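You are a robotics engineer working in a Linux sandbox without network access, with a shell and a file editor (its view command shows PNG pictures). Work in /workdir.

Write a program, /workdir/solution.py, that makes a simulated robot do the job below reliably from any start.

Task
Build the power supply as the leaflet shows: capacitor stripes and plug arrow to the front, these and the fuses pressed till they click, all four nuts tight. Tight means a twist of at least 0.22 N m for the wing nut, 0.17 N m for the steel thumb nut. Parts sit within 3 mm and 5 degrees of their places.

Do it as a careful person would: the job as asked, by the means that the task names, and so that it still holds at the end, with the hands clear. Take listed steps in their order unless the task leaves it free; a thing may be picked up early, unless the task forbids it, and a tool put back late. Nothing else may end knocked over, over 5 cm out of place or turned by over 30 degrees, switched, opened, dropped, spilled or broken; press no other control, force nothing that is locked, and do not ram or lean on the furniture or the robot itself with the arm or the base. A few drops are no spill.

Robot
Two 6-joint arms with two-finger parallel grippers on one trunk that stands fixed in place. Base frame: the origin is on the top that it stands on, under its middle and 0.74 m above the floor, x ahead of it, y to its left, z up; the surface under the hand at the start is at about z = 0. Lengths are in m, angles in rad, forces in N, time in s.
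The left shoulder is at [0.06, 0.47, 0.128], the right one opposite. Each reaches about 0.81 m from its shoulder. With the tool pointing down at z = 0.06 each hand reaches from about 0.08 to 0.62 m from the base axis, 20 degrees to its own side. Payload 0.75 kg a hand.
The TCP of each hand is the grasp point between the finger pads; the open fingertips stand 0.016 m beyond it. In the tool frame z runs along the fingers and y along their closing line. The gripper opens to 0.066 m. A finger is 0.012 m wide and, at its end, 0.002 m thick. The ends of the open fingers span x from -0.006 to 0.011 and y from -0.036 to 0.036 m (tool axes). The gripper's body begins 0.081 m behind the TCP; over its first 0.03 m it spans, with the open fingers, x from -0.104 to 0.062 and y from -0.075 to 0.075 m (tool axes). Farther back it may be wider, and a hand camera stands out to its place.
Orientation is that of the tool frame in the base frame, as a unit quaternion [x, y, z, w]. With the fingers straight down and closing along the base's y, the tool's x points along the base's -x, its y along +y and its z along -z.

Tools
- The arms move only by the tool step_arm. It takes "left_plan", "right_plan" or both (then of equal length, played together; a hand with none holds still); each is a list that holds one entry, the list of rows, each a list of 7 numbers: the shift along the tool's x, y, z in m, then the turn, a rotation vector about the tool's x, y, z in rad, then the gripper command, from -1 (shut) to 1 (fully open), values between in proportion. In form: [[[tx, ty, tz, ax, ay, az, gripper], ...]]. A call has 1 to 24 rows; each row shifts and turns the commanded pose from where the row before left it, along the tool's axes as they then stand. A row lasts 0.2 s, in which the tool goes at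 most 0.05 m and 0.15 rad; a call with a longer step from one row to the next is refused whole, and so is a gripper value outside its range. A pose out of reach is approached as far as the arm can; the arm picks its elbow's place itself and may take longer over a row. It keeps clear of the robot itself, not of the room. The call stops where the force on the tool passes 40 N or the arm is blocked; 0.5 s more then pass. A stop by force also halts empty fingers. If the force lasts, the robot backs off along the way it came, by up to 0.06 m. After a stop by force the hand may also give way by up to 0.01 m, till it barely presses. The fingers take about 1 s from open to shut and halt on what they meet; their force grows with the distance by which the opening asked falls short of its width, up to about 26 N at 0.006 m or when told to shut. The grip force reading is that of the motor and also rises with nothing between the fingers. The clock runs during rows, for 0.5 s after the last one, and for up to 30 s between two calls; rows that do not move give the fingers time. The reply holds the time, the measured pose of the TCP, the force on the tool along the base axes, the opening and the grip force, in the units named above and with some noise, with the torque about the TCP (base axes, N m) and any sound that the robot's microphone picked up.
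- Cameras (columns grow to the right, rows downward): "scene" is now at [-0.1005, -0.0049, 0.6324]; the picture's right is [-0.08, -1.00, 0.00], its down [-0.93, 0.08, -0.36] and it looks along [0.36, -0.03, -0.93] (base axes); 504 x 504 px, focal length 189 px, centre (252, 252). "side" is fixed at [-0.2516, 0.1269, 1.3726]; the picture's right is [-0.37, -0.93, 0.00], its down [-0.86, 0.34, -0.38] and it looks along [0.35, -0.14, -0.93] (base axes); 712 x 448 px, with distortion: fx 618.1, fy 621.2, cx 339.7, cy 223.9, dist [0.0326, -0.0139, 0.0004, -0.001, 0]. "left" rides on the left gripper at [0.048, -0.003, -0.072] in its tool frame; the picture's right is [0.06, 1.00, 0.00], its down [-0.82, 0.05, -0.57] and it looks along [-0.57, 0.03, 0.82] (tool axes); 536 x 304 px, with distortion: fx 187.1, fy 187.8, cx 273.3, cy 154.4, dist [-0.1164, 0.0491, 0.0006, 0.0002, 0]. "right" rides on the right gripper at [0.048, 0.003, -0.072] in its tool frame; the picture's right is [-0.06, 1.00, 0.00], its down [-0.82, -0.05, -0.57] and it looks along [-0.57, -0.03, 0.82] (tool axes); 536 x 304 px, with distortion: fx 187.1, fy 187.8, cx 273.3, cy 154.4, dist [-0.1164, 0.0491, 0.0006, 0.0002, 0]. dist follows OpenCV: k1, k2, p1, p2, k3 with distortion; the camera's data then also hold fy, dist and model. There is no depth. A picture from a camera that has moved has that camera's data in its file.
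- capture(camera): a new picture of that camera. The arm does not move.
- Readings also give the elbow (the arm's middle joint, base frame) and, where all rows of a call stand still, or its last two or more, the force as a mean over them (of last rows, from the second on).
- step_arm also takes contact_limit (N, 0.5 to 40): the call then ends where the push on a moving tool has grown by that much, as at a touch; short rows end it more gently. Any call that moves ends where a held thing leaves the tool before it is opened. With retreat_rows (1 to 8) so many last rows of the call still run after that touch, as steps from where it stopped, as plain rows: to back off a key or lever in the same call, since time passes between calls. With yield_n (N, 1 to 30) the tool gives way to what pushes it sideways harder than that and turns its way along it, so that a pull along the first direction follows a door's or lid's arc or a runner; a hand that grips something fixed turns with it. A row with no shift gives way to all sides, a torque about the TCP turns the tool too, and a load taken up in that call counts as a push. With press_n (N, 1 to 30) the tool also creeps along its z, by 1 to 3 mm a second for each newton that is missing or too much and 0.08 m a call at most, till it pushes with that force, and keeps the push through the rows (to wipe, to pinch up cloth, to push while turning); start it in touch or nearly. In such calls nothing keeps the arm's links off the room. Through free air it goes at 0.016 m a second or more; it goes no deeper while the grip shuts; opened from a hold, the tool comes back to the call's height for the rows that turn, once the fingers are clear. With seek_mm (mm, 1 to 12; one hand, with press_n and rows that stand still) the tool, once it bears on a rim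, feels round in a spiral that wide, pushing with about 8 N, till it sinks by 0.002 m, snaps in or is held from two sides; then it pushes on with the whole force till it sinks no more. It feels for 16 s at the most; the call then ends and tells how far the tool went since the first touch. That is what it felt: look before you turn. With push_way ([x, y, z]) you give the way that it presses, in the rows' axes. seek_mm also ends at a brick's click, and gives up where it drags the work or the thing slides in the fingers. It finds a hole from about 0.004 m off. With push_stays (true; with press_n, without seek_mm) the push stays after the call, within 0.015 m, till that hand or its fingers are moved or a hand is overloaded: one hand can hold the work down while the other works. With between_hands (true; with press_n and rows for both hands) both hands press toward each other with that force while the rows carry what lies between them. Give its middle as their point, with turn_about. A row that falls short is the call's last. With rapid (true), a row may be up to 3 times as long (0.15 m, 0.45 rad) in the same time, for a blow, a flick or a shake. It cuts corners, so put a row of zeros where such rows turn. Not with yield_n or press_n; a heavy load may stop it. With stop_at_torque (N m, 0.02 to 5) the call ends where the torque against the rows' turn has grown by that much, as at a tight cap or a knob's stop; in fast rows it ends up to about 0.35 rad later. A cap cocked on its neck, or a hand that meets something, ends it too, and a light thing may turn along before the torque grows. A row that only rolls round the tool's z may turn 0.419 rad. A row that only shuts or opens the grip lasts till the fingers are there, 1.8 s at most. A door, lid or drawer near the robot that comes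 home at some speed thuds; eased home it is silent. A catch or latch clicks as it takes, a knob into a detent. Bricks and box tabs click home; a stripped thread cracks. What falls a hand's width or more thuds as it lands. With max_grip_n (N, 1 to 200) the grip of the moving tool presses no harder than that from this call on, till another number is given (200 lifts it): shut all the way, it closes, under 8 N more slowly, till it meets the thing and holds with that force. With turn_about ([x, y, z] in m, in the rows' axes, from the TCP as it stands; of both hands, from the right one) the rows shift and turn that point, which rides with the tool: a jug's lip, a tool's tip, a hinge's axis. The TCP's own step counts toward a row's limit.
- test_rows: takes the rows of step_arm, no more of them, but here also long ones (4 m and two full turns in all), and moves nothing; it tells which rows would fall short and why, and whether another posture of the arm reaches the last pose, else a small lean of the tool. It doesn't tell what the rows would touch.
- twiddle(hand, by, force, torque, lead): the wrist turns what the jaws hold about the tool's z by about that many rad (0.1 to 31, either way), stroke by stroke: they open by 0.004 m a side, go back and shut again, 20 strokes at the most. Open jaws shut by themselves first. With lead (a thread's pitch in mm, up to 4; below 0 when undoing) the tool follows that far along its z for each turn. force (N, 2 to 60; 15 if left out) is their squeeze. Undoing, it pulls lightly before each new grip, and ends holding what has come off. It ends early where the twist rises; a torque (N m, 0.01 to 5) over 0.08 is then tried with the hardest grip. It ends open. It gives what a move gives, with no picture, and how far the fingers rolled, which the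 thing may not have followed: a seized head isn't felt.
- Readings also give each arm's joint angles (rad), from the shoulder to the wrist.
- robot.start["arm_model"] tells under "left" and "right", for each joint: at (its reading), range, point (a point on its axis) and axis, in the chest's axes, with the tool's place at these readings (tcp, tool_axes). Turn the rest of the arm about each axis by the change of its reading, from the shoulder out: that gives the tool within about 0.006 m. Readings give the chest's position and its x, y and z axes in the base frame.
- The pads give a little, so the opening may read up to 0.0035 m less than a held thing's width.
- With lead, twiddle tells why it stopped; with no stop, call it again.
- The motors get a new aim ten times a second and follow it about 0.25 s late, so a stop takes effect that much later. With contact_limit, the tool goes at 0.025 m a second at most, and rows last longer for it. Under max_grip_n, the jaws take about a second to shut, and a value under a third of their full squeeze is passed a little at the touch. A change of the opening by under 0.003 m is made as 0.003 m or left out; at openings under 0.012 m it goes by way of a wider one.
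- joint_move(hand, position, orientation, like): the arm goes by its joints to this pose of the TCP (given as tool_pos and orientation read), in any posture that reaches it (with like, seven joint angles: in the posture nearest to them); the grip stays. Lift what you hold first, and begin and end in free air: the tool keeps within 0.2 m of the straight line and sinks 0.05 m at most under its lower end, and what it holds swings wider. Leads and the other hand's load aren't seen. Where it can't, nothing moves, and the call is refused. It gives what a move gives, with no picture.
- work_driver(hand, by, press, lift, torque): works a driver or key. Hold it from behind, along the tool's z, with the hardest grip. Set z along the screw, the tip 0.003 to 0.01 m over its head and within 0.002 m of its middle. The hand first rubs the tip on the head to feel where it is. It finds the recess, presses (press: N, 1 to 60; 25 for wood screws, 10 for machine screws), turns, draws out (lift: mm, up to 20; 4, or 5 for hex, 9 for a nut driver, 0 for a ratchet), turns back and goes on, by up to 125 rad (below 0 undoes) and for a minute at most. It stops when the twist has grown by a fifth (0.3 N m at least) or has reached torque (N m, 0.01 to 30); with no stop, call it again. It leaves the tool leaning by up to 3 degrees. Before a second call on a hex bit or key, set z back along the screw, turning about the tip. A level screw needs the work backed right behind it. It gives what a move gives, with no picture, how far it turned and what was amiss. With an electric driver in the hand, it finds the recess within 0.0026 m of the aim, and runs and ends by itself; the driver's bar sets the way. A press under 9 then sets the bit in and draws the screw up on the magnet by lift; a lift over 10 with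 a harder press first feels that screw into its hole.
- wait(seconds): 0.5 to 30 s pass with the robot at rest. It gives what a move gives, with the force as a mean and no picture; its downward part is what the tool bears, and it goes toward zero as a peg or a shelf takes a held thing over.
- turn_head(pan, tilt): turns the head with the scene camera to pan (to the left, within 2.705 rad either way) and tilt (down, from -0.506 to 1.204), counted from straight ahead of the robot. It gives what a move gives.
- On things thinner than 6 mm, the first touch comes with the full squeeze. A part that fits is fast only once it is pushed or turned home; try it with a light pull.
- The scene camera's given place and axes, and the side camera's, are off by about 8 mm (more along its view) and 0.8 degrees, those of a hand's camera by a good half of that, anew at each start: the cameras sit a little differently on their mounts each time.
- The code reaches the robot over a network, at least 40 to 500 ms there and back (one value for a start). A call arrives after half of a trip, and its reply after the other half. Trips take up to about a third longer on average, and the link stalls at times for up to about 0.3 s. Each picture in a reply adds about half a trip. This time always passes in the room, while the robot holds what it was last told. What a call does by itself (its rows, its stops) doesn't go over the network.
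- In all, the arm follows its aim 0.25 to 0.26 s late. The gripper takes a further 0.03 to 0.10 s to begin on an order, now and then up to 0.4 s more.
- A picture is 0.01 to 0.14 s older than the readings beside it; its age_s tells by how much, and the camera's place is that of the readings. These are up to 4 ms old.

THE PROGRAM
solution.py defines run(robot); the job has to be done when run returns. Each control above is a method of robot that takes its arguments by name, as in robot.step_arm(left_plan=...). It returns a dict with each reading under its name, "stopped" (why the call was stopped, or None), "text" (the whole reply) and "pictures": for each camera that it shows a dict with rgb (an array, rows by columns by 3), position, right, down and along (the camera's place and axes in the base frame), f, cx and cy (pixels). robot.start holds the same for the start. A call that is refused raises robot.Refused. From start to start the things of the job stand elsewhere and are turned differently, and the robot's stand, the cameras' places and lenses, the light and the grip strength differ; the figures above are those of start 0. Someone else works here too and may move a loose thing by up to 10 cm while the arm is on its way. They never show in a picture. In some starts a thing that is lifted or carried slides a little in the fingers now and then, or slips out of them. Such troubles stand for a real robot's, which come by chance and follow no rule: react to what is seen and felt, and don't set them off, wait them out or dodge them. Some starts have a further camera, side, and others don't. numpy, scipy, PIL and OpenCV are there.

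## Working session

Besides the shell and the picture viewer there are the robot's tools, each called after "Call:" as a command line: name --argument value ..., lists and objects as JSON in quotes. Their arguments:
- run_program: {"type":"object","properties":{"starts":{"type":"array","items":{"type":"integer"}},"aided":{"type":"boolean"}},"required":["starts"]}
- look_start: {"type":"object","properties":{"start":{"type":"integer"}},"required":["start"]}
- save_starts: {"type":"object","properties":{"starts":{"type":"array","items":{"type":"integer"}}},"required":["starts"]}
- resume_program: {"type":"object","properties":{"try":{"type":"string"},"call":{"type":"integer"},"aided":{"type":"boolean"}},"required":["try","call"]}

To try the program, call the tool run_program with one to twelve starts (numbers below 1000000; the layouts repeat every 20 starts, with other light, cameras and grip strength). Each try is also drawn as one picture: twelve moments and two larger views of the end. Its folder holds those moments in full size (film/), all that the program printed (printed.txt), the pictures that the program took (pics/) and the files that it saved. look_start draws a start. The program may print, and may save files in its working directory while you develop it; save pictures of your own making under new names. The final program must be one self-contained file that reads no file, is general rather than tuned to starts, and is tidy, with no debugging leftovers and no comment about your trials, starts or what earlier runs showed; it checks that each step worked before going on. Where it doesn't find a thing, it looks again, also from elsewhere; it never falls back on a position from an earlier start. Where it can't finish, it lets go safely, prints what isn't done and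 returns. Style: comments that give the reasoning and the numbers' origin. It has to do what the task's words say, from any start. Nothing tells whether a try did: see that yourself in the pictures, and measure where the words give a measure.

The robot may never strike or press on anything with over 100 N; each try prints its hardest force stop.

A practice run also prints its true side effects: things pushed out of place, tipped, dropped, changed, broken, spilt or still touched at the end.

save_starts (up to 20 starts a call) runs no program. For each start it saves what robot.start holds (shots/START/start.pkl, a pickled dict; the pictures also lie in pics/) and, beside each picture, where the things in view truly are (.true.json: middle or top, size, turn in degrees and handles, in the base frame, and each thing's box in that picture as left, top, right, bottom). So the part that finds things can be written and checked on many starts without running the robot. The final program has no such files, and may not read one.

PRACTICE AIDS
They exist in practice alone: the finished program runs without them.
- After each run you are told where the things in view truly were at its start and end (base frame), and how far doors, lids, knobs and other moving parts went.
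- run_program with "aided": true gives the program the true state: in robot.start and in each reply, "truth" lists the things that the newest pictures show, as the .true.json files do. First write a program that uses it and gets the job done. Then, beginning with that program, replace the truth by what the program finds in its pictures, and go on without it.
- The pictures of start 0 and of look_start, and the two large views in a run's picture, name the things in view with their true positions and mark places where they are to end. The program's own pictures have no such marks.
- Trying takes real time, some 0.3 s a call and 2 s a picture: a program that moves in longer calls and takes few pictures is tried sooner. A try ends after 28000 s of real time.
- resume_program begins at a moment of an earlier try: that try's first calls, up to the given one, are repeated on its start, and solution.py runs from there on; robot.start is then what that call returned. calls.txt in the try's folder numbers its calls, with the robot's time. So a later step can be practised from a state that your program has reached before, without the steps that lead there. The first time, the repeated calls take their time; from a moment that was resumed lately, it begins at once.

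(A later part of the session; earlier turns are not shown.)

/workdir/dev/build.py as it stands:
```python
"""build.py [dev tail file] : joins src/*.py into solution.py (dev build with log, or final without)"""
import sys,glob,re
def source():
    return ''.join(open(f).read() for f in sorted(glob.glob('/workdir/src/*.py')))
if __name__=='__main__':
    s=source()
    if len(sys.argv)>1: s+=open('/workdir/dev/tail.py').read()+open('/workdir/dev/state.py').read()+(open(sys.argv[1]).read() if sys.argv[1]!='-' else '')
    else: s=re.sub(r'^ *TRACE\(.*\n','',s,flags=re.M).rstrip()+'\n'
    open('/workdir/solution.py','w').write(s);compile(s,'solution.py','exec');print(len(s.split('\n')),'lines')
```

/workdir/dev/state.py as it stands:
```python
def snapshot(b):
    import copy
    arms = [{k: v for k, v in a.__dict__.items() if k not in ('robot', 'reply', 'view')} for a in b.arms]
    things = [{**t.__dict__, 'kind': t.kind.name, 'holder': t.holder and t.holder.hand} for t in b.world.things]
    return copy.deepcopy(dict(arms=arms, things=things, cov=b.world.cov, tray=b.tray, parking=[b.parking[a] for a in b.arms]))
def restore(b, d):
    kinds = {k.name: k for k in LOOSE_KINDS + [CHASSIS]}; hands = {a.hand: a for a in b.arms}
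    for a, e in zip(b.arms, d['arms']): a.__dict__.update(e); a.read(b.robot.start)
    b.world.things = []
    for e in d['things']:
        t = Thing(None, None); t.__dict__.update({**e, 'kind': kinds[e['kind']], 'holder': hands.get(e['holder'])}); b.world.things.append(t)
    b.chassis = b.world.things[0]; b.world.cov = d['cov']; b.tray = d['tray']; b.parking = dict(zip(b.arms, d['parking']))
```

```bash
cd /workdir && export OMP_NUM_THREADS=1 OPENBLAS_NUM_THREADS=1; grep -h -B1 "height.*nut" runs/019_*/said.txt runs/015_*/said.txt| grep -A1 " stroke" | grep -v "^--" | paste - - | awk '{printf "%s: %s %s %s %s | ", $4,$(NF-4),$(NF-2),$(NF-1),$NF; if(NR%5==0)print ""}'; echo; (timeout 500 python3 dev/mock.py 1 0.2 2>&1 | tail -8) & (timeout 500 python3 dev/mock.py 2 0.3 2>&1 | tail -8); wait
```

```text
38.33: wing 0.0 0.19 0.19 | 38.45: wing 0.0 0.16 0.16 | 38.29: thumb 0.0 0.19 0.19 | 38.31: thumb -1.0 0.02 -0.02 | 37.85: wing -0.5 0.18 0.14 | 
38.23: wing -0.5 0.23 0.2 | 38.36: thumb 0.5 0.2 0.15 | 38.27: thumb -1.0 0.26 0.13 | 38.3: wing -0.5 0.17 0.15 | 38.36: wing 0.0 0.15 0.15 | 
38.3: thumb -1.0 0.28 0.13 | 38.36: thumb 2.0 0.27 0.05 | 38.35: wing -0.5 0.18 0.17 | 38.03: wing 0.0 0.19 0.19 | 38.25: thumb -0.5 0.22 0.21 | 
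38.34: thumb -1.0 0.25 0.15 | 37.88: wing 0.0 0.2 0.2 | 38.5: wing -0.5 0.22 0.18 | 38.41: thumb 0.5 0.18 0.14 | 38.29: thumb 2.5 0.19 0.03 | 
37.95: wing -1.0 0.29 0.23 | 37.68: wing 0.0 0.29 0.29 | 38.33: thumb 0.5 0.32 0.23 | 38.23: thumb 1.0 0.14 0.11 | 38.22: wing -1.0 0.11 0.07 | 
37.71: wing 0.0 0.15 0.15 | 38.26: thumb -0.5 0.3 0.23 | 38.12: thumb -1.0 0.18 0.09 | 37.99: wing 0.0 0.2 0.2 | 37.85: wing 0.0 0.14 0.14 | 
38.28: thumb 0.5 0.27 0.23 | 38.24: thumb -0.5 0.29 0.27 | 38.43: wing 0.0 0.14 0.14 | 37.83: wing 0.0 0.22 0.22 | 38.29: thumb 0.0 0.18 0.18 | 
38.32: thumb -0.5 0.28 0.25 | 37.92: wing 0.0 0.3 0.3 | 38.02: wing -0.5 0.3 0.28 | 38.28: thumb -0.5 0.15 0.11 | 38.24: thumb 0.0 0.26 0.26 | 
38.38: wing -0.5 0.1 0.08 | 38.17: wing -1.0 0.14 0.07 | 38.22: thumb 0.0 0.32 0.32 | 38.27: thumb -1.0 0.31 0.18 | 37.9: wing 0.0 0.3 0.3 | 
37.93: wing 0.0 0.3 0.3 | 38.35: thumb 0.0 0.28 0.28 | 38.2: thumb 0.5 0.33 0.28 | 37.74: wing 0.0 0.31 0.31 | 37.94: wing 0.0 0.26 0.26 | 
38.03: thumb 0.0 0.25 0.25 | 38.63: thumb 1.0 0.29 0.15 | 38.39: wing 0.0 0.12 0.12 | 38.28: wing 0.0 0.19 0.19 | 38.29: thumb 0.0 0.27 0.27 | 
38.26: thumb 6.0 0.28 0.08 | 38.41: wing -0.5 0.17 0.11 | 37.74: wing 0.0 0.26 0.26 | 38.38: thumb 0.0 0.16 0.16 | 38.37: thumb -1.0 0.24 0.12 | 
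37.99: wing 0.0 0.15 0.15 | 38.02: wing 0.0 0.28 0.28 | 38.35: thumb 0.0 0.25 0.25 | 38.36: thumb -0.5 0.34 0.32 | 38.45: wing 0.0 0.13 0.13 | 
38.01: wing -0.5 0.24 0.18 | 38.31: thumb -0.5 0.17 0.14 | 38.23: thumb -1.0 0.1 0.03 | 38.26: wing 0.0 0.16 0.16 | 38.36: wing 0.0 0.14 0.14 | 
38.33: thumb -0.5 0.31 0.28 | 37.91: thumb -1.0 0.31 0.18 | 37.93: wing 0.0 0.15 0.15 | 38.76: wing 0.0 0.16 0.16 | 38.28: wing 0.0 0.04 0.04 | 
38.08: wing 0.0 0.11 0.11 | 38.3: thumb 1.0 0.16 0.11 | 38.25: thumb 1.5 0.3 0.14 | 38.53: wing 0.0 0.07 0.07 | 38.44: wing -0.5 0.15 0.1 | 
38.18: thumb -0.5 0.13 0.11 | 38.13: thumb -0.5 0.21 0.15 | 37.95: wing -0.5 0.12 0.1 | 38.47: wing -1.0 0.15 0.12 | 38.32: thumb 0.0 0.12 0.12 | 
38.26: thumb 0.0 0.3 0.3 | 38.36: wing -0.5 0.14 0.11 | 38.44: wing -0.5 0.14 0.12 | 38.28: thumb 0.0 0.34 0.34 | 38.29: thumb -0.5 0.06 0.01 | 

Trying again: the fingers missed the capacitor
Trying again: the capacitor did not click
Trying again: the fingers missed the capacitor
Trying again: the capacitor is no longer where it was
Trying again: the plug did not click
Trying again: the fingers missed the plug
The power supply is built.
end 1027 1701.0000000001387 49
    ~~~~~~~~~^^
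  File "/tmp/replay_src.py", line 1540, in build
    self.mount(next(t for t in self.world.things if t.kind is self.seats[0].kind and not t.mounted))
    ~~~~~~~~~~^^^^^^^^^^^^^^^^^^^^^^^^^^^^^^^^^^^^^^^^^^^^^^^^^^^^^^^^^^^^^^^^^^^^^^^^^^^^^^^^^^^^^^
  File "/tmp/replay_src.py", line 1559, in mount
    raise Failed(f"the {thing.kind.name} could not be fitted")
solution.Failed: the capacitor could not be fitted
```

```bash
cd /workdir && rm -rf keep/src_020 && cp -r src keep/src_020 && python3 dev/build.py -; df -h /workdir | tail -1
```

```text
1854 lines
/dev/vda        252G  5.9G   76G   8% /
```

Call:
run_program --starts '[52,53,54,55,56,57,58,59,60,61,62,63]'

```text
start 52: the program ran to its end; ended at 1205 s after 677 calls; force stops 0; side effects: none; picture: runs/020_start52/film.png
truly, at the start (base frame, m): red rubber pad middle [0.327, 0.235, 0.016], turned -90.0 degrees; ring transformer middle [0.203, 0.24, 0.019], turned -90.0 degrees; clamp disc middle [0.32, 0.323, 0.016], turned -90.0 degrees; red rubber pad middle [0.327, 0.153, 0.016], turned -90.0 degrees; ring transformer middle [0.203, 0.153, 0.019], turned -90.0 degrees; clamp disc middle [0.21, 0.323, 0.016], turned -90.0 degrees; white spacer middle [0.28, -0.175, 0.012], turned -90.0 degrees; white spacer middle [0.235, -0.175, 0.012], turned -90.0 degrees; white spacer middle [0.28, -0.223, 0.012], turned -90.0 degrees; white spacer middle [0.235, -0.223, 0.012], turned -90.0 degrees; regulator board middle [0.307, -0.33, 0.031], turned -90.0 degrees; wing nut middle [0.268, 0.277, 0.014], turned -78.0 degrees; wing nut middle [0.268, 0.195, 0.014], turned -103.0 degrees; steel thumb nut middle [0.185, -0.173, 0.012], turned -90.0 degrees; steel thumb nut middle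 [0.185, -0.227, 0.012], turned -90.0 degrees; blue capacitor middle [0.337, -0.173, 0.025], turned -55.0 degrees
truly, at the end (base frame, m): red rubber pad middle [0.229, 0.057, 0.015], turned -89.0 degrees; ring transformer middle [0.302, 0.056, 0.031], turned -89.0 degrees; clamp disc middle [0.23, 0.056, 0.046], turned -90.0 degrees; red rubber pad middle [0.303, 0.056, 0.015], turned -89.0 degrees; ring transformer middle [0.229, 0.056, 0.031], turned -86.0 degrees; clamp disc middle [0.302, 0.056, 0.046], turned -90.0 degrees; white spacer middle [0.213, -0.107, 0.021], turned -90.0 degrees; white spacer middle [0.319, -0.107, 0.021], turned -66.0 degrees; white spacer middle [0.213, -0.001, 0.021], turned -95.0 degrees; white spacer middle [0.319, -0.001, 0.021], turned -75.0 degrees; regulator board middle [0.267, -0.055, 0.044], turned -90.0 degrees; wing nut middle [0.303, 0.056, 0.056], turned 80.0 degrees; wing nut middle [0.229, 0.056, 0.056], turned -112.0 degrees; steel thumb nut middle [0.319, -0.108, 0.037], turned 98.0 degrees; steel thumb nut middle [0.213, -0.002, 0.037], turned 116.0 degrees; blue capacitor middle [0.297, -0.077, 0.05], turned -89.0 degrees
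The power supply is built.
end 677 1204.5 81

start 53: the program ran to its end; ended at 1252 s after 771 calls; force stops 0; side effects: none; picture: runs/020_start53/film.png
truly, at the start (base frame, m): red rubber pad middle [0.327, 0.235, 0.016], turned -90.0 degrees; ring transformer middle [0.203, 0.24, 0.019], turned -90.0 degrees; clamp disc middle [0.32, 0.323, 0.016], turned -90.0 degrees; red rubber pad middle [0.327, 0.153, 0.016], turned -90.0 degrees; ring transformer middle [0.203, 0.153, 0.019], turned -90.0 degrees; clamp disc middle [0.21, 0.323, 0.016], turned -90.0 degrees; white spacer middle [0.28, -0.175, 0.012], turned -90.0 degrees; white spacer middle [0.235, -0.175, 0.012], turned -90.0 degrees; white spacer middle [0.28, -0.223, 0.012], turned -90.0 degrees; white spacer middle [0.235, -0.223, 0.012], turned -90.0 degrees; regulator board middle [0.307, -0.33, 0.031], turned -90.0 degrees; wing nut middle [0.268, 0.277, 0.014], turned -78.0 degrees; wing nut middle [0.268, 0.195, 0.014], turned -103.0 degrees; steel thumb nut middle [0.185, -0.173, 0.012], turned -90.0 degrees; steel thumb nut middle [0.185, -0.227, 0.012], turned -90.0 degrees; blue capacitor middle [0.337, -0.173, 0.025], turned -55.0 degrees
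truly, at the end (base frame, m): red rubber pad middle [0.228, 0.056, 0.015], turned -90.0 degrees; ring transformer middle [0.301, 0.055, 0.031], turned -90.0 degrees; clamp disc middle [0.228, 0.055, 0.046], turned -91.0 degrees; red rubber pad middle [0.301, 0.056, 0.015], turned -90.0 degrees; ring transformer middle [0.228, 0.055, 0.031], turned -90.0 degrees; clamp disc middle [0.302, 0.056, 0.046], turned -126.0 degrees; white spacer middle [0.212, -0.002, 0.021], turned -105.0 degrees; white spacer middle [0.213, -0.109, 0.021], turned -90.0 degrees; white spacer middle [0.318, -0.108, 0.021], turned -89.0 degrees; white spacer middle [0.318, -0.003, 0.021], turned -71.0 degrees; regulator board middle [0.265, -0.055, 0.044], turned -90.0 degrees; wing nut middle [0.301, 0.056, 0.056], turned 78.0 degrees; wing nut middle [0.227, 0.055, 0.056], turned -121.0 degrees; steel thumb nut middle [0.318, -0.108, 0.037], turned 107.0 degrees; steel thumb nut middle [0.212, -0.003, 0.037], turned 113.0 degrees; blue capacitor middle [0.295, -0.077, 0.05], turned -90.0 degrees
The power supply is built.
end 771 1252.3 87

start 54: the program ran to its end; ended at 1131 s after 709 calls; force stops 0; side effects: none; picture: runs/020_start54/film.png
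truly, at the start (base frame, m): red rubber pad middle [0.327, 0.235, 0.016], turned -90.0 degrees; ring transformer middle [0.203, 0.24, 0.019], turned -90.0 degrees; clamp disc middle [0.32, 0.323, 0.016], turned -90.0 degrees; red rubber pad middle [0.327, 0.153, 0.016], turned -90.0 degrees; ring transformer middle [0.203, 0.153, 0.019], turned -90.0 degrees; clamp disc middle [0.21, 0.323, 0.016], turned -90.0 degrees; white spacer middle [0.28, -0.175, 0.012], turned -90.0 degrees; white spacer middle [0.235, -0.175, 0.012], turned -90.0 degrees; white spacer middle [0.28, -0.223, 0.012], turned -90.0 degrees; white spacer middle [0.235, -0.223, 0.012], turned -90.0 degrees; regulator board middle [0.307, -0.33, 0.031], turned -90.0 degrees; wing nut middle [0.268, 0.277, 0.014], turned -78.0 degrees; wing nut middle [0.268, 0.195, 0.014], turned -103.0 degrees; steel thumb nut middle [0.185, -0.173, 0.012], turned -90.0 degrees; steel thumb nut middle [0.185, -0.227, 0.012], turned -90.0 degrees; blue capacitor middle [0.337, -0.173, 0.025], turned -55.0 degrees
truly, at the end (base frame, m): red rubber pad middle [0.229, 0.057, 0.015], turned -90.0 degrees; ring transformer middle [0.302, 0.056, 0.031], turned -90.0 degrees; clamp disc middle [0.229, 0.056, 0.046], turned -81.0 degrees; red rubber pad middle [0.301, 0.056, 0.015], turned -90.0 degrees; ring transformer middle [0.229, 0.056, 0.031], turned -90.0 degrees; clamp disc middle [0.303, 0.056, 0.046], turned -85.0 degrees; white spacer middle [0.212, -0.002, 0.021], turned -105.0 degrees; white spacer middle [0.213, -0.108, 0.021], turned -90.0 degrees; white spacer middle [0.318, -0.002, 0.021], turned -90.0 degrees; white spacer middle [0.318, -0.108, 0.021], turned -90.0 degrees; regulator board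 middle [0.266, -0.054, 0.044], turned -90.0 degrees; wing nut middle [0.302, 0.056, 0.056], turned 65.0 degrees; wing nut middle [0.228, 0.056, 0.056], turned -113.0 degrees; steel thumb nut middle [0.318, -0.108, 0.037], turned 96.0 degrees; steel thumb nut middle [0.212, -0.002, 0.037], turned 113.0 degrees; blue capacitor middle [0.296, -0.032, 0.05], turned -91.0 degrees
The power supply is built.
end 709 1131.0 86

start 55: the program ran to its end; ended at 1160 s after 705 calls; force stops 0; side effects: none; picture: runs/020_start55/film.png
truly, at the start (base frame, m): red rubber pad middle [0.327, 0.235, 0.016], turned -90.0 degrees; ring transformer middle [0.203, 0.24, 0.019], turned -90.0 degrees; clamp disc middle [0.32, 0.323, 0.016], turned -90.0 degrees; red rubber pad middle [0.327, 0.153, 0.016], turned -90.0 degrees; ring transformer middle [0.203, 0.153, 0.019], turned -90.0 degrees; clamp disc middle [0.21, 0.323, 0.016], turned -90.0 degrees; white spacer middle [0.28, -0.175, 0.012], turned -90.0 degrees; white spacer middle [0.235, -0.175, 0.012], turned -90.0 degrees; white spacer middle [0.28, -0.223, 0.012], turned -90.0 degrees; white spacer middle [0.235, -0.223, 0.012], turned -90.0 degrees; regulator board middle [0.307, -0.33, 0.031], turned -90.0 degrees; wing nut middle [0.268, 0.277, 0.014], turned -78.0 degrees; wing nut middle [0.268, 0.195, 0.014], turned -103.0 degrees; steel thumb nut middle [0.185, -0.173, 0.012], turned -90.0 degrees; steel thumb nut middle [0.185, -0.227, 0.012], turned -90.0 degrees; blue capacitor middle [0.337, -0.173, 0.025], turned -55.0 degrees
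truly, at the end (base frame, m): red rubber pad middle [0.303, 0.057, 0.015], turned -89.0 degrees; ring transformer middle [0.229, 0.057, 0.031], turned -89.0 degrees; clamp disc middle [0.229, 0.058, 0.046], turned -82.0 degrees; red rubber pad middle [0.228, 0.057, 0.015], turned -89.0 degrees; ring transformer middle [0.302, 0.056, 0.031], turned -86.0 degrees; clamp disc middle [0.301, 0.057, 0.046], turned -89.0 degrees; white spacer middle [0.318, -0.107, 0.021], turned -89.0 degrees; white spacer middle [0.212, -0.001, 0.021], turned -104.0 degrees; white spacer middle [0.212, -0.107, 0.021], turned -89.0 degrees; white spacer middle [0.318, -0.002, 0.021], turned -82.0 degrees; regulator board middle [0.266, -0.053, 0.044], turned -90.0 degrees; wing nut middle [0.302, 0.057, 0.056], turned 82.0 degrees; wing nut middle [0.228, 0.057, 0.056], turned -113.0 degrees; steel thumb nut middle [0.318, -0.107, 0.037], turned 105.0 degrees; steel thumb nut middle [0.212, -0.001, 0.037], turned 117.0 degrees; blue capacitor middle [0.296, -0.031, 0.05], turned -89.0 degrees
The power supply is built.
end 705 1159.9 83

start 56: the program ran to its end; ended at 1075 s after 697 calls; force stops 0; side effects: none; picture: runs/020_start56/film.png
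truly, at the start (base frame, m): red rubber pad middle [0.327, 0.235, 0.016], turned -90.0 degrees; ring transformer middle [0.203, 0.24, 0.019], turned -90.0 degrees; clamp disc middle [0.32, 0.323, 0.016], turned -90.0 degrees; red rubber pad middle [0.327, 0.153, 0.016], turned -90.0 degrees; ring transformer middle [0.203, 0.153, 0.019], turned -90.0 degrees; clamp disc middle [0.21, 0.323, 0.016], turned -90.0 degrees; white spacer middle [0.28, -0.175, 0.012], turned -90.0 degrees; white spacer middle [0.235, -0.175, 0.012], turned -90.0 degrees; white spacer middle [0.28, -0.223, 0.012], turned -90.0 degrees; white spacer middle [0.235, -0.223, 0.012], turned -90.0 degrees; regulator board middle [0.307, -0.33, 0.031], turned -90.0 degrees; wing nut middle [0.268, 0.277, 0.014], turned -78.0 degrees; wing nut middle [0.268, 0.195, 0.014], turned -103.0 degrees; steel thumb nut middle [0.185, -0.173, 0.012], turned -90.0 degrees; steel thumb nut middle [0.185, -0.227, 0.012], turned -90.0 degrees; blue capacitor middle [0.337, -0.173, 0.025], turned -55.0 degrees
truly, at the end (base frame, m): red rubber pad middle [0.302, 0.057, 0.015], turned -90.0 degrees; ring transformer middle [0.227, 0.056, 0.031], turned -90.0 degrees; clamp disc middle [0.302, 0.056, 0.046], turned -91.0 degrees; red rubber pad middle [0.228, 0.057, 0.015], turned -90.0 degrees; ring transformer middle [0.301, 0.057, 0.031], turned -90.0 degrees; clamp disc middle [0.228, 0.057, 0.046], turned -90.0 degrees; white spacer middle [0.318, -0.001, 0.021], turned -90.0 degrees; white spacer middle [0.212, -0.002, 0.021], turned -105.0 degrees; white spacer middle [0.318, -0.107, 0.021], turned -90.0 degrees; white spacer middle [0.212, -0.108, 0.021], turned -90.0 degrees; regulator board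 middle [0.265, -0.055, 0.044], turned -90.0 degrees; wing nut middle [0.302, 0.056, 0.056], turned 67.0 degrees; wing nut middle [0.228, 0.056, 0.056], turned -113.0 degrees; steel thumb nut middle [0.318, -0.108, 0.037], turned 98.0 degrees; steel thumb nut middle [0.212, -0.002, 0.037], turned 102.0 degrees; blue capacitor middle [0.295, -0.077, 0.05], turned -90.0 degrees
The power supply is built.
end 697 1075.2 82

start 57: the program ran to its end; ended at 1155 s after 684 calls; force stops 0; side effects: none; picture: runs/020_start57/film.png
truly, at the start (base frame, m): red rubber pad middle [0.327, 0.235, 0.016], turned -90.0 degrees; ring transformer middle [0.203, 0.24, 0.019], turned -90.0 degrees; clamp disc middle [0.32, 0.323, 0.016], turned -90.0 degrees; red rubber pad middle [0.327, 0.153, 0.016], turned -90.0 degrees; ring transformer middle [0.203, 0.153, 0.019], turned -90.0 degrees; clamp disc middle [0.21, 0.323, 0.016], turned -90.0 degrees; white spacer middle [0.28, -0.175, 0.012], turned -90.0 degrees; white spacer middle [0.235, -0.175, 0.012], turned -90.0 degrees; white spacer middle [0.28, -0.223, 0.012], turned -90.0 degrees; white spacer middle [0.235, -0.223, 0.012], turned -90.0 degrees; regulator board middle [0.307, -0.33, 0.031], turned -90.0 degrees; wing nut middle [0.268, 0.277, 0.014], turned -78.0 degrees; wing nut middle [0.268, 0.195, 0.014], turned -103.0 degrees; steel thumb nut middle [0.185, -0.173, 0.012], turned -90.0 degrees; steel thumb nut middle [0.185, -0.227, 0.012], turned -90.0 degrees; blue capacitor middle [0.337, -0.173, 0.025], turned -55.0 degrees
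truly, at the end (base frame, m): red rubber pad middle [0.302, 0.057, 0.015], turned -90.0 degrees; ring transformer middle [0.302, 0.057, 0.031], turned -90.0 degrees; clamp disc middle [0.303, 0.055, 0.046], turned -100.0 degrees; red rubber pad middle [0.229, 0.056, 0.015], turned -90.0 degrees; ring transformer middle [0.228, 0.056, 0.031], turned -90.0 degrees; clamp disc middle [0.229, 0.056, 0.046], turned -90.0 degrees; white spacer middle [0.318, -0.108, 0.021], turned -90.0 degrees; white spacer middle [0.212, -0.107, 0.021], turned -90.0 degrees; white spacer middle [0.212, -0.002, 0.021], turned -105.0 degrees; white spacer middle [0.318, -0.002, 0.021], turned -90.0 degrees; regulator board middle [0.266, -0.054, 0.044], turned -90.0 degrees; wing nut middle [0.302, 0.056, 0.056], turned 63.0 degrees; wing nut middle [0.228, 0.056, 0.056], turned -116.0 degrees; steel thumb nut middle [0.318, -0.108, 0.037], turned 99.0 degrees; steel thumb nut middle [0.212, -0.002, 0.037], turned 116.0 degrees; blue capacitor middle [0.296, -0.076, 0.05], turned -90.0 degrees
The power supply is built.
end 684 1155.3 82

start 58: the program ran to its end; ended at 1042 s after 685 calls; force stops 0; side effects: none; picture: runs/020_start58/film.png
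truly, at the start (base frame, m): red rubber pad middle [0.327, 0.235, 0.016], turned -90.0 degrees; ring transformer middle [0.203, 0.24, 0.019], turned -90.0 degrees; clamp disc middle [0.32, 0.323, 0.016], turned -90.0 degrees; red rubber pad middle [0.327, 0.153, 0.016], turned -90.0 degrees; ring transformer middle [0.203, 0.153, 0.019], turned -90.0 degrees; clamp disc middle [0.21, 0.323, 0.016], turned -90.0 degrees; white spacer middle [0.28, -0.175, 0.012], turned -90.0 degrees; white spacer middle [0.235, -0.175, 0.012], turned -90.0 degrees; white spacer middle [0.28, -0.223, 0.012], turned -90.0 degrees; white spacer middle [0.235, -0.223, 0.012], turned -90.0 degrees; regulator board middle [0.307, -0.33, 0.031], turned -90.0 degrees; wing nut middle [0.268, 0.277, 0.014], turned -78.0 degrees; wing nut middle [0.268, 0.195, 0.014], turned -103.0 degrees; steel thumb nut middle [0.185, -0.173, 0.012], turned -90.0 degrees; steel thumb nut middle [0.185, -0.227, 0.012], turned -90.0 degrees; blue capacitor middle [0.337, -0.173, 0.025], turned -55.0 degrees
truly, at the end (base frame, m): red rubber pad middle [0.229, 0.057, 0.015], turned -91.0 degrees; ring transformer middle [0.229, 0.056, 0.031], turned -90.0 degrees; clamp disc middle [0.229, 0.057, 0.046], turned -90.0 degrees; red rubber pad middle [0.303, 0.057, 0.015], turned -91.0 degrees; ring transformer middle [0.301, 0.056, 0.031], turned -91.0 degrees; clamp disc middle [0.302, 0.057, 0.046], turned -56.0 degrees; white spacer middle [0.318, -0.108, 0.021], turned -90.0 degrees; white spacer middle [0.318, -0.002, 0.021], turned -120.0 degrees; white spacer middle [0.212, -0.001, 0.021], turned -103.0 degrees; white spacer middle [0.212, -0.107, 0.021], turned -90.0 degrees; regulator board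 middle [0.266, -0.054, 0.044], turned -90.0 degrees; wing nut middle [0.302, 0.057, 0.056], turned 83.0 degrees; wing nut middle [0.228, 0.057, 0.056], turned -116.0 degrees; steel thumb nut middle [0.212, -0.001, 0.037], turned 113.0 degrees; steel thumb nut middle [0.318, -0.107, 0.037], turned 102.0 degrees; blue capacitor middle [0.296, -0.076, 0.05], turned -90.0 degrees
The power supply is built.
end 685 1042.0 84

start 59: the program ran to its end; ended at 1168 s after 711 calls; force stops 0; side effects: none; picture: runs/020_start59/film.png
truly, at the start (base frame, m): red rubber pad middle [0.327, 0.235, 0.016], turned -90.0 degrees; ring transformer middle [0.203, 0.24, 0.019], turned -90.0 degrees; clamp disc middle [0.32, 0.323, 0.016], turned -90.0 degrees; red rubber pad middle [0.327, 0.153, 0.016], turned -90.0 degrees; ring transformer middle [0.203, 0.153, 0.019], turned -90.0 degrees; clamp disc middle [0.21, 0.323, 0.016], turned -90.0 degrees; white spacer middle [0.28, -0.175, 0.012], turned -90.0 degrees; white spacer middle [0.235, -0.175, 0.012], turned -90.0 degrees; white spacer middle [0.28, -0.223, 0.012], turned -90.0 degrees; white spacer middle [0.235, -0.223, 0.012], turned -90.0 degrees; regulator board middle [0.307, -0.33, 0.031], turned -90.0 degrees; wing nut middle [0.268, 0.277, 0.014], turned -78.0 degrees; wing nut middle [0.268, 0.195, 0.014], turned -103.0 degrees; steel thumb nut middle [0.185, -0.173, 0.012], turned -90.0 degrees; steel thumb nut middle [0.185, -0.227, 0.012], turned -90.0 degrees; blue capacitor middle [0.337, -0.173, 0.025], turned -55.0 degrees
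truly, at the end (base frame, m): red rubber pad middle [0.229, 0.056, 0.015], turned -89.0 degrees; ring transformer middle [0.302, 0.057, 0.031], turned -91.0 degrees; clamp disc middle [0.229, 0.057, 0.046], turned -89.0 degrees; red rubber pad middle [0.302, 0.057, 0.015], turned -90.0 degrees; ring transformer middle [0.229, 0.057, 0.031], turned -90.0 degrees; clamp disc middle [0.302, 0.057, 0.046], turned -76.0 degrees; white spacer middle [0.318, -0.002, 0.021], turned -88.0 degrees; white spacer middle [0.212, -0.108, 0.021], turned -89.0 degrees; white spacer middle [0.318, -0.107, 0.021], turned -89.0 degrees; white spacer middle [0.213, -0.002, 0.021], turned -103.0 degrees; regulator board middle [0.265, -0.054, 0.044], turned -90.0 degrees; wing nut middle [0.302, 0.056, 0.056], turned 68.0 degrees; wing nut middle [0.228, 0.056, 0.056], turned -113.0 degrees; steel thumb nut middle [0.318, -0.108, 0.037], turned 103.0 degrees; steel thumb nut middle [0.212, -0.002, 0.037], turned 117.0 degrees; blue capacitor middle [0.295, -0.076, 0.05], turned -90.0 degrees
The power supply is built.
end 711 1168.0 83

start 60: the program ran to its end; ended at 1082 s after 687 calls; force stops 0; side effects: none; picture: runs/020_start60/film.png
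truly, at the start (base frame, m): red rubber pad middle [0.327, 0.235, 0.016], turned -90.0 degrees; ring transformer middle [0.203, 0.24, 0.019], turned -90.0 degrees; clamp disc middle [0.32, 0.323, 0.016], turned -90.0 degrees; red rubber pad middle [0.327, 0.153, 0.016], turned -90.0 degrees; ring transformer middle [0.203, 0.153, 0.019], turned -90.0 degrees; clamp disc middle [0.21, 0.323, 0.016], turned -90.0 degrees; white spacer middle [0.28, -0.175, 0.012], turned -90.0 degrees; white spacer middle [0.235, -0.175, 0.012], turned -90.0 degrees; white spacer middle [0.28, -0.223, 0.012], turned -90.0 degrees; white spacer middle [0.235, -0.223, 0.012], turned -90.0 degrees; regulator board middle [0.307, -0.33, 0.031], turned -90.0 degrees; wing nut middle [0.268, 0.277, 0.014], turned -78.0 degrees; wing nut middle [0.268, 0.195, 0.014], turned -103.0 degrees; steel thumb nut middle [0.185, -0.173, 0.012], turned -90.0 degrees; steel thumb nut middle [0.185, -0.227, 0.012], turned -90.0 degrees; blue capacitor middle [0.337, -0.173, 0.025], turned -55.0 degrees
truly, at the end (base frame, m): red rubber pad middle [0.302, 0.056, 0.015], turned -91.0 degrees; ring transformer middle [0.229, 0.056, 0.031], turned -91.0 degrees; clamp disc middle [0.302, 0.056, 0.046], turned -91.0 degrees; red rubber pad middle [0.229, 0.057, 0.015], turned -90.0 degrees; ring transformer middle [0.303, 0.056, 0.031], turned -90.0 degrees; clamp disc middle [0.229, 0.057, 0.046], turned -78.0 degrees; white spacer middle [0.318, -0.108, 0.021], turned -87.0 degrees; white spacer middle [0.318, -0.001, 0.021], turned -91.0 degrees; white spacer middle [0.213, -0.002, 0.021], turned -105.0 degrees; white spacer middle [0.212, -0.107, 0.021], turned -91.0 degrees; regulator board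 middle [0.265, -0.055, 0.044], turned -90.0 degrees; wing nut middle [0.302, 0.056, 0.056], turned 64.0 degrees; wing nut middle [0.228, 0.056, 0.056], turned -114.0 degrees; steel thumb nut middle [0.318, -0.108, 0.037], turned 78.0 degrees; steel thumb nut middle [0.212, -0.002, 0.037], turned 114.0 degrees; blue capacitor middle [0.295, -0.077, 0.05], turned -90.0 degrees
The power supply is built.
end 687 1081.5 83

start 61: the program ran to its end; ended at 1064 s after 705 calls; force stops 0; side effects: none; picture: runs/020_start61/film.png
truly, at the start (base frame, m): red rubber pad middle [0.327, 0.235, 0.016], turned -90.0 degrees; ring transformer middle [0.203, 0.24, 0.019], turned -90.0 degrees; clamp disc middle [0.32, 0.323, 0.016], turned -90.0 degrees; red rubber pad middle [0.327, 0.153, 0.016], turned -90.0 degrees; ring transformer middle [0.203, 0.153, 0.019], turned -90.0 degrees; clamp disc middle [0.21, 0.323, 0.016], turned -90.0 degrees; white spacer middle [0.28, -0.175, 0.012], turned -90.0 degrees; white spacer middle [0.235, -0.175, 0.012], turned -90.0 degrees; white spacer middle [0.28, -0.223, 0.012], turned -90.0 degrees; white spacer middle [0.235, -0.223, 0.012], turned -90.0 degrees; regulator board middle [0.307, -0.33, 0.031], turned -90.0 degrees; wing nut middle [0.268, 0.277, 0.014], turned -78.0 degrees; wing nut middle [0.268, 0.195, 0.014], turned -103.0 degrees; steel thumb nut middle [0.185, -0.173, 0.012], turned -90.0 degrees; steel thumb nut middle [0.185, -0.227, 0.012], turned -90.0 degrees; blue capacitor middle [0.337, -0.173, 0.025], turned -55.0 degrees
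truly, at the end (base frame, m): red rubber pad middle [0.229, 0.056, 0.015], turned -89.0 degrees; ring transformer middle [0.229, 0.056, 0.031], turned -90.0 degrees; clamp disc middle [0.301, 0.056, 0.046], turned -90.0 degrees; red rubber pad middle [0.302, 0.055, 0.015], turned -91.0 degrees; ring transformer middle [0.301, 0.056, 0.031], turned -90.0 degrees; clamp disc middle [0.229, 0.056, 0.046], turned -90.0 degrees; white spacer middle [0.212, -0.108, 0.021], turned -90.0 degrees; white spacer middle [0.213, -0.002, 0.021], turned -105.0 degrees; white spacer middle [0.318, -0.003, 0.021], turned -75.0 degrees; white spacer middle [0.318, -0.108, 0.021], turned -89.0 degrees; regulator board middle [0.265, -0.054, 0.044], turned -90.0 degrees; wing nut middle [0.302, 0.056, 0.056], turned 80.0 degrees; wing nut middle [0.228, 0.056, 0.056], turned -110.0 degrees; steel thumb nut middle [0.318, -0.108, 0.037], turned 106.0 degrees; steel thumb nut middle [0.212, -0.002, 0.037], turned 117.0 degrees; blue capacitor middle [0.295, -0.077, 0.05], turned -91.0 degrees
Trying again: the wing nut is no longer where it was
The power supply is built.
end 705 1064.4 92

start 62: the program ran to its end; ended at 644 s after 355 calls; force stops 1, the hardest at 44 N; side effects: none; picture: runs/020_start62/film.png
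truly, at the start (base frame, m): red rubber pad middle [0.327, 0.235, 0.016], turned -90.0 degrees; ring transformer middle [0.203, 0.24, 0.019], turned -90.0 degrees; clamp disc middle [0.32, 0.323, 0.016], turned -90.0 degrees; red rubber pad middle [0.327, 0.153, 0.016], turned -90.0 degrees; ring transformer middle [0.203, 0.153, 0.019], turned -90.0 degrees; clamp disc middle [0.21, 0.323, 0.016], turned -90.0 degrees; white spacer middle [0.28, -0.175, 0.012], turned -90.0 degrees; white spacer middle [0.235, -0.175, 0.012], turned -90.0 degrees; white spacer middle [0.28, -0.223, 0.012], turned -90.0 degrees; white spacer middle [0.235, -0.223, 0.012], turned -90.0 degrees; regulator board middle [0.307, -0.33, 0.031], turned -90.0 degrees; wing nut middle [0.268, 0.277, 0.014], turned -78.0 degrees; wing nut middle [0.268, 0.195, 0.014], turned -103.0 degrees; steel thumb nut middle [0.185, -0.173, 0.012], turned -90.0 degrees; steel thumb nut middle [0.185, -0.227, 0.012], turned -90.0 degrees; blue capacitor middle [0.337, -0.173, 0.025], turned -55.0 degrees
truly, at the end (base frame, m): red rubber pad middle [0.238, 0.084, 0.018], turned -34.0 degrees; ring transformer middle [0.277, 0.145, 0.037], turned -33.0 degrees; clamp disc middle [0.236, 0.083, 0.049], turned -33.0 degrees; red rubber pad middle [0.279, 0.145, 0.022], turned -35.0 degrees; ring transformer middle [0.237, 0.084, 0.033], turned -35.0 degrees; clamp disc middle [0.276, 0.144, 0.053], turned -43.0 degrees; white spacer middle [0.278, -0.172, 0.012], turned -90.0 degrees; white spacer middle [0.233, -0.173, 0.012], turned -90.0 degrees; white spacer middle [0.278, -0.22, 0.012], turned -90.0 degrees; white spacer middle [0.233, -0.221, 0.012], turned -90.0 degrees; regulator board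 middle [0.306, -0.327, 0.031], turned -90.0 degrees; wing nut middle [0.276, 0.144, 0.068], turned 1.0 degrees; wing nut middle [0.236, 0.082, 0.059], turned -57.0 degrees; steel thumb nut middle [0.183, -0.171, 0.012], turned -90.0 degrees; steel thumb nut middle [0.183, -0.225, 0.012], turned -90.0 degrees; blue capacitor middle [0.335, -0.17, 0.025], turned -55.0 degrees
Trying again: the wing nut did not catch its thread
Stopped: the wing nut was not found. Not done: wing nut, spacer, spacer, spacer, spacer, board, thumb nut, thumb nut, fuse, fuse, capacitor, capacitor, plug.
end 355 644.3 101

start 63: the program ran to its end; ended at 1141 s after 707 calls; force stops 0; side effects: none; picture: runs/020_start63/film.png
truly, at the start (base frame, m): red rubber pad middle [0.327, 0.235, 0.016], turned -90.0 degrees; ring transformer middle [0.203, 0.24, 0.019], turned -90.0 degrees; clamp disc middle [0.32, 0.323, 0.016], turned -90.0 degrees; red rubber pad middle [0.327, 0.153, 0.016], turned -90.0 degrees; ring transformer middle [0.203, 0.153, 0.019], turned -90.0 degrees; clamp disc middle [0.21, 0.323, 0.016], turned -90.0 degrees; white spacer middle [0.28, -0.175, 0.012], turned -90.0 degrees; white spacer middle [0.235, -0.175, 0.012], turned -90.0 degrees; white spacer middle [0.28, -0.223, 0.012], turned -90.0 degrees; white spacer middle [0.235, -0.223, 0.012], turned -90.0 degrees; regulator board middle [0.307, -0.33, 0.031], turned -90.0 degrees; wing nut middle [0.268, 0.277, 0.014], turned -78.0 degrees; wing nut middle [0.268, 0.195, 0.014], turned -103.0 degrees; steel thumb nut middle [0.185, -0.173, 0.012], turned -90.0 degrees; steel thumb nut middle [0.185, -0.227, 0.012], turned -90.0 degrees; blue capacitor middle [0.337,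 -0.173, 0.025], turned -55.0 degrees
truly, at the end (base frame, m): red rubber pad middle [0.302, 0.056, 0.015], turned -90.0 degrees; ring transformer middle [0.228, 0.056, 0.031], turned -90.0 degrees; clamp disc middle [0.301, 0.057, 0.046], turned -90.0 degrees; red rubber pad middle [0.229, 0.057, 0.015], turned -90.0 degrees; ring transformer middle [0.301, 0.057, 0.031], turned -90.0 degrees; clamp disc middle [0.229, 0.056, 0.046], turned -90.0 degrees; white spacer middle [0.212, -0.002, 0.021], turned -90.0 degrees; white spacer middle [0.318, -0.107, 0.021], turned -90.0 degrees; white spacer middle [0.318, -0.002, 0.021], turned -90.0 degrees; white spacer middle [0.212, -0.107, 0.021], turned -90.0 degrees; regulator board middle [0.265, -0.056, 0.044], turned -90.0 degrees; wing nut middle [0.302, 0.056, 0.056], turned 68.0 degrees; wing nut middle [0.228, 0.056, 0.056], turned -115.0 degrees; steel thumb nut middle [0.318, -0.108, 0.037], turned 97.0 degrees; steel thumb nut middle [0.212, -0.002, 0.037], turned 117.0 degrees; blue capacitor middle [0.295, -0.078, 0.05], turned -91.0 degrees
The power supply is built.
end 707 1141.2 83
```

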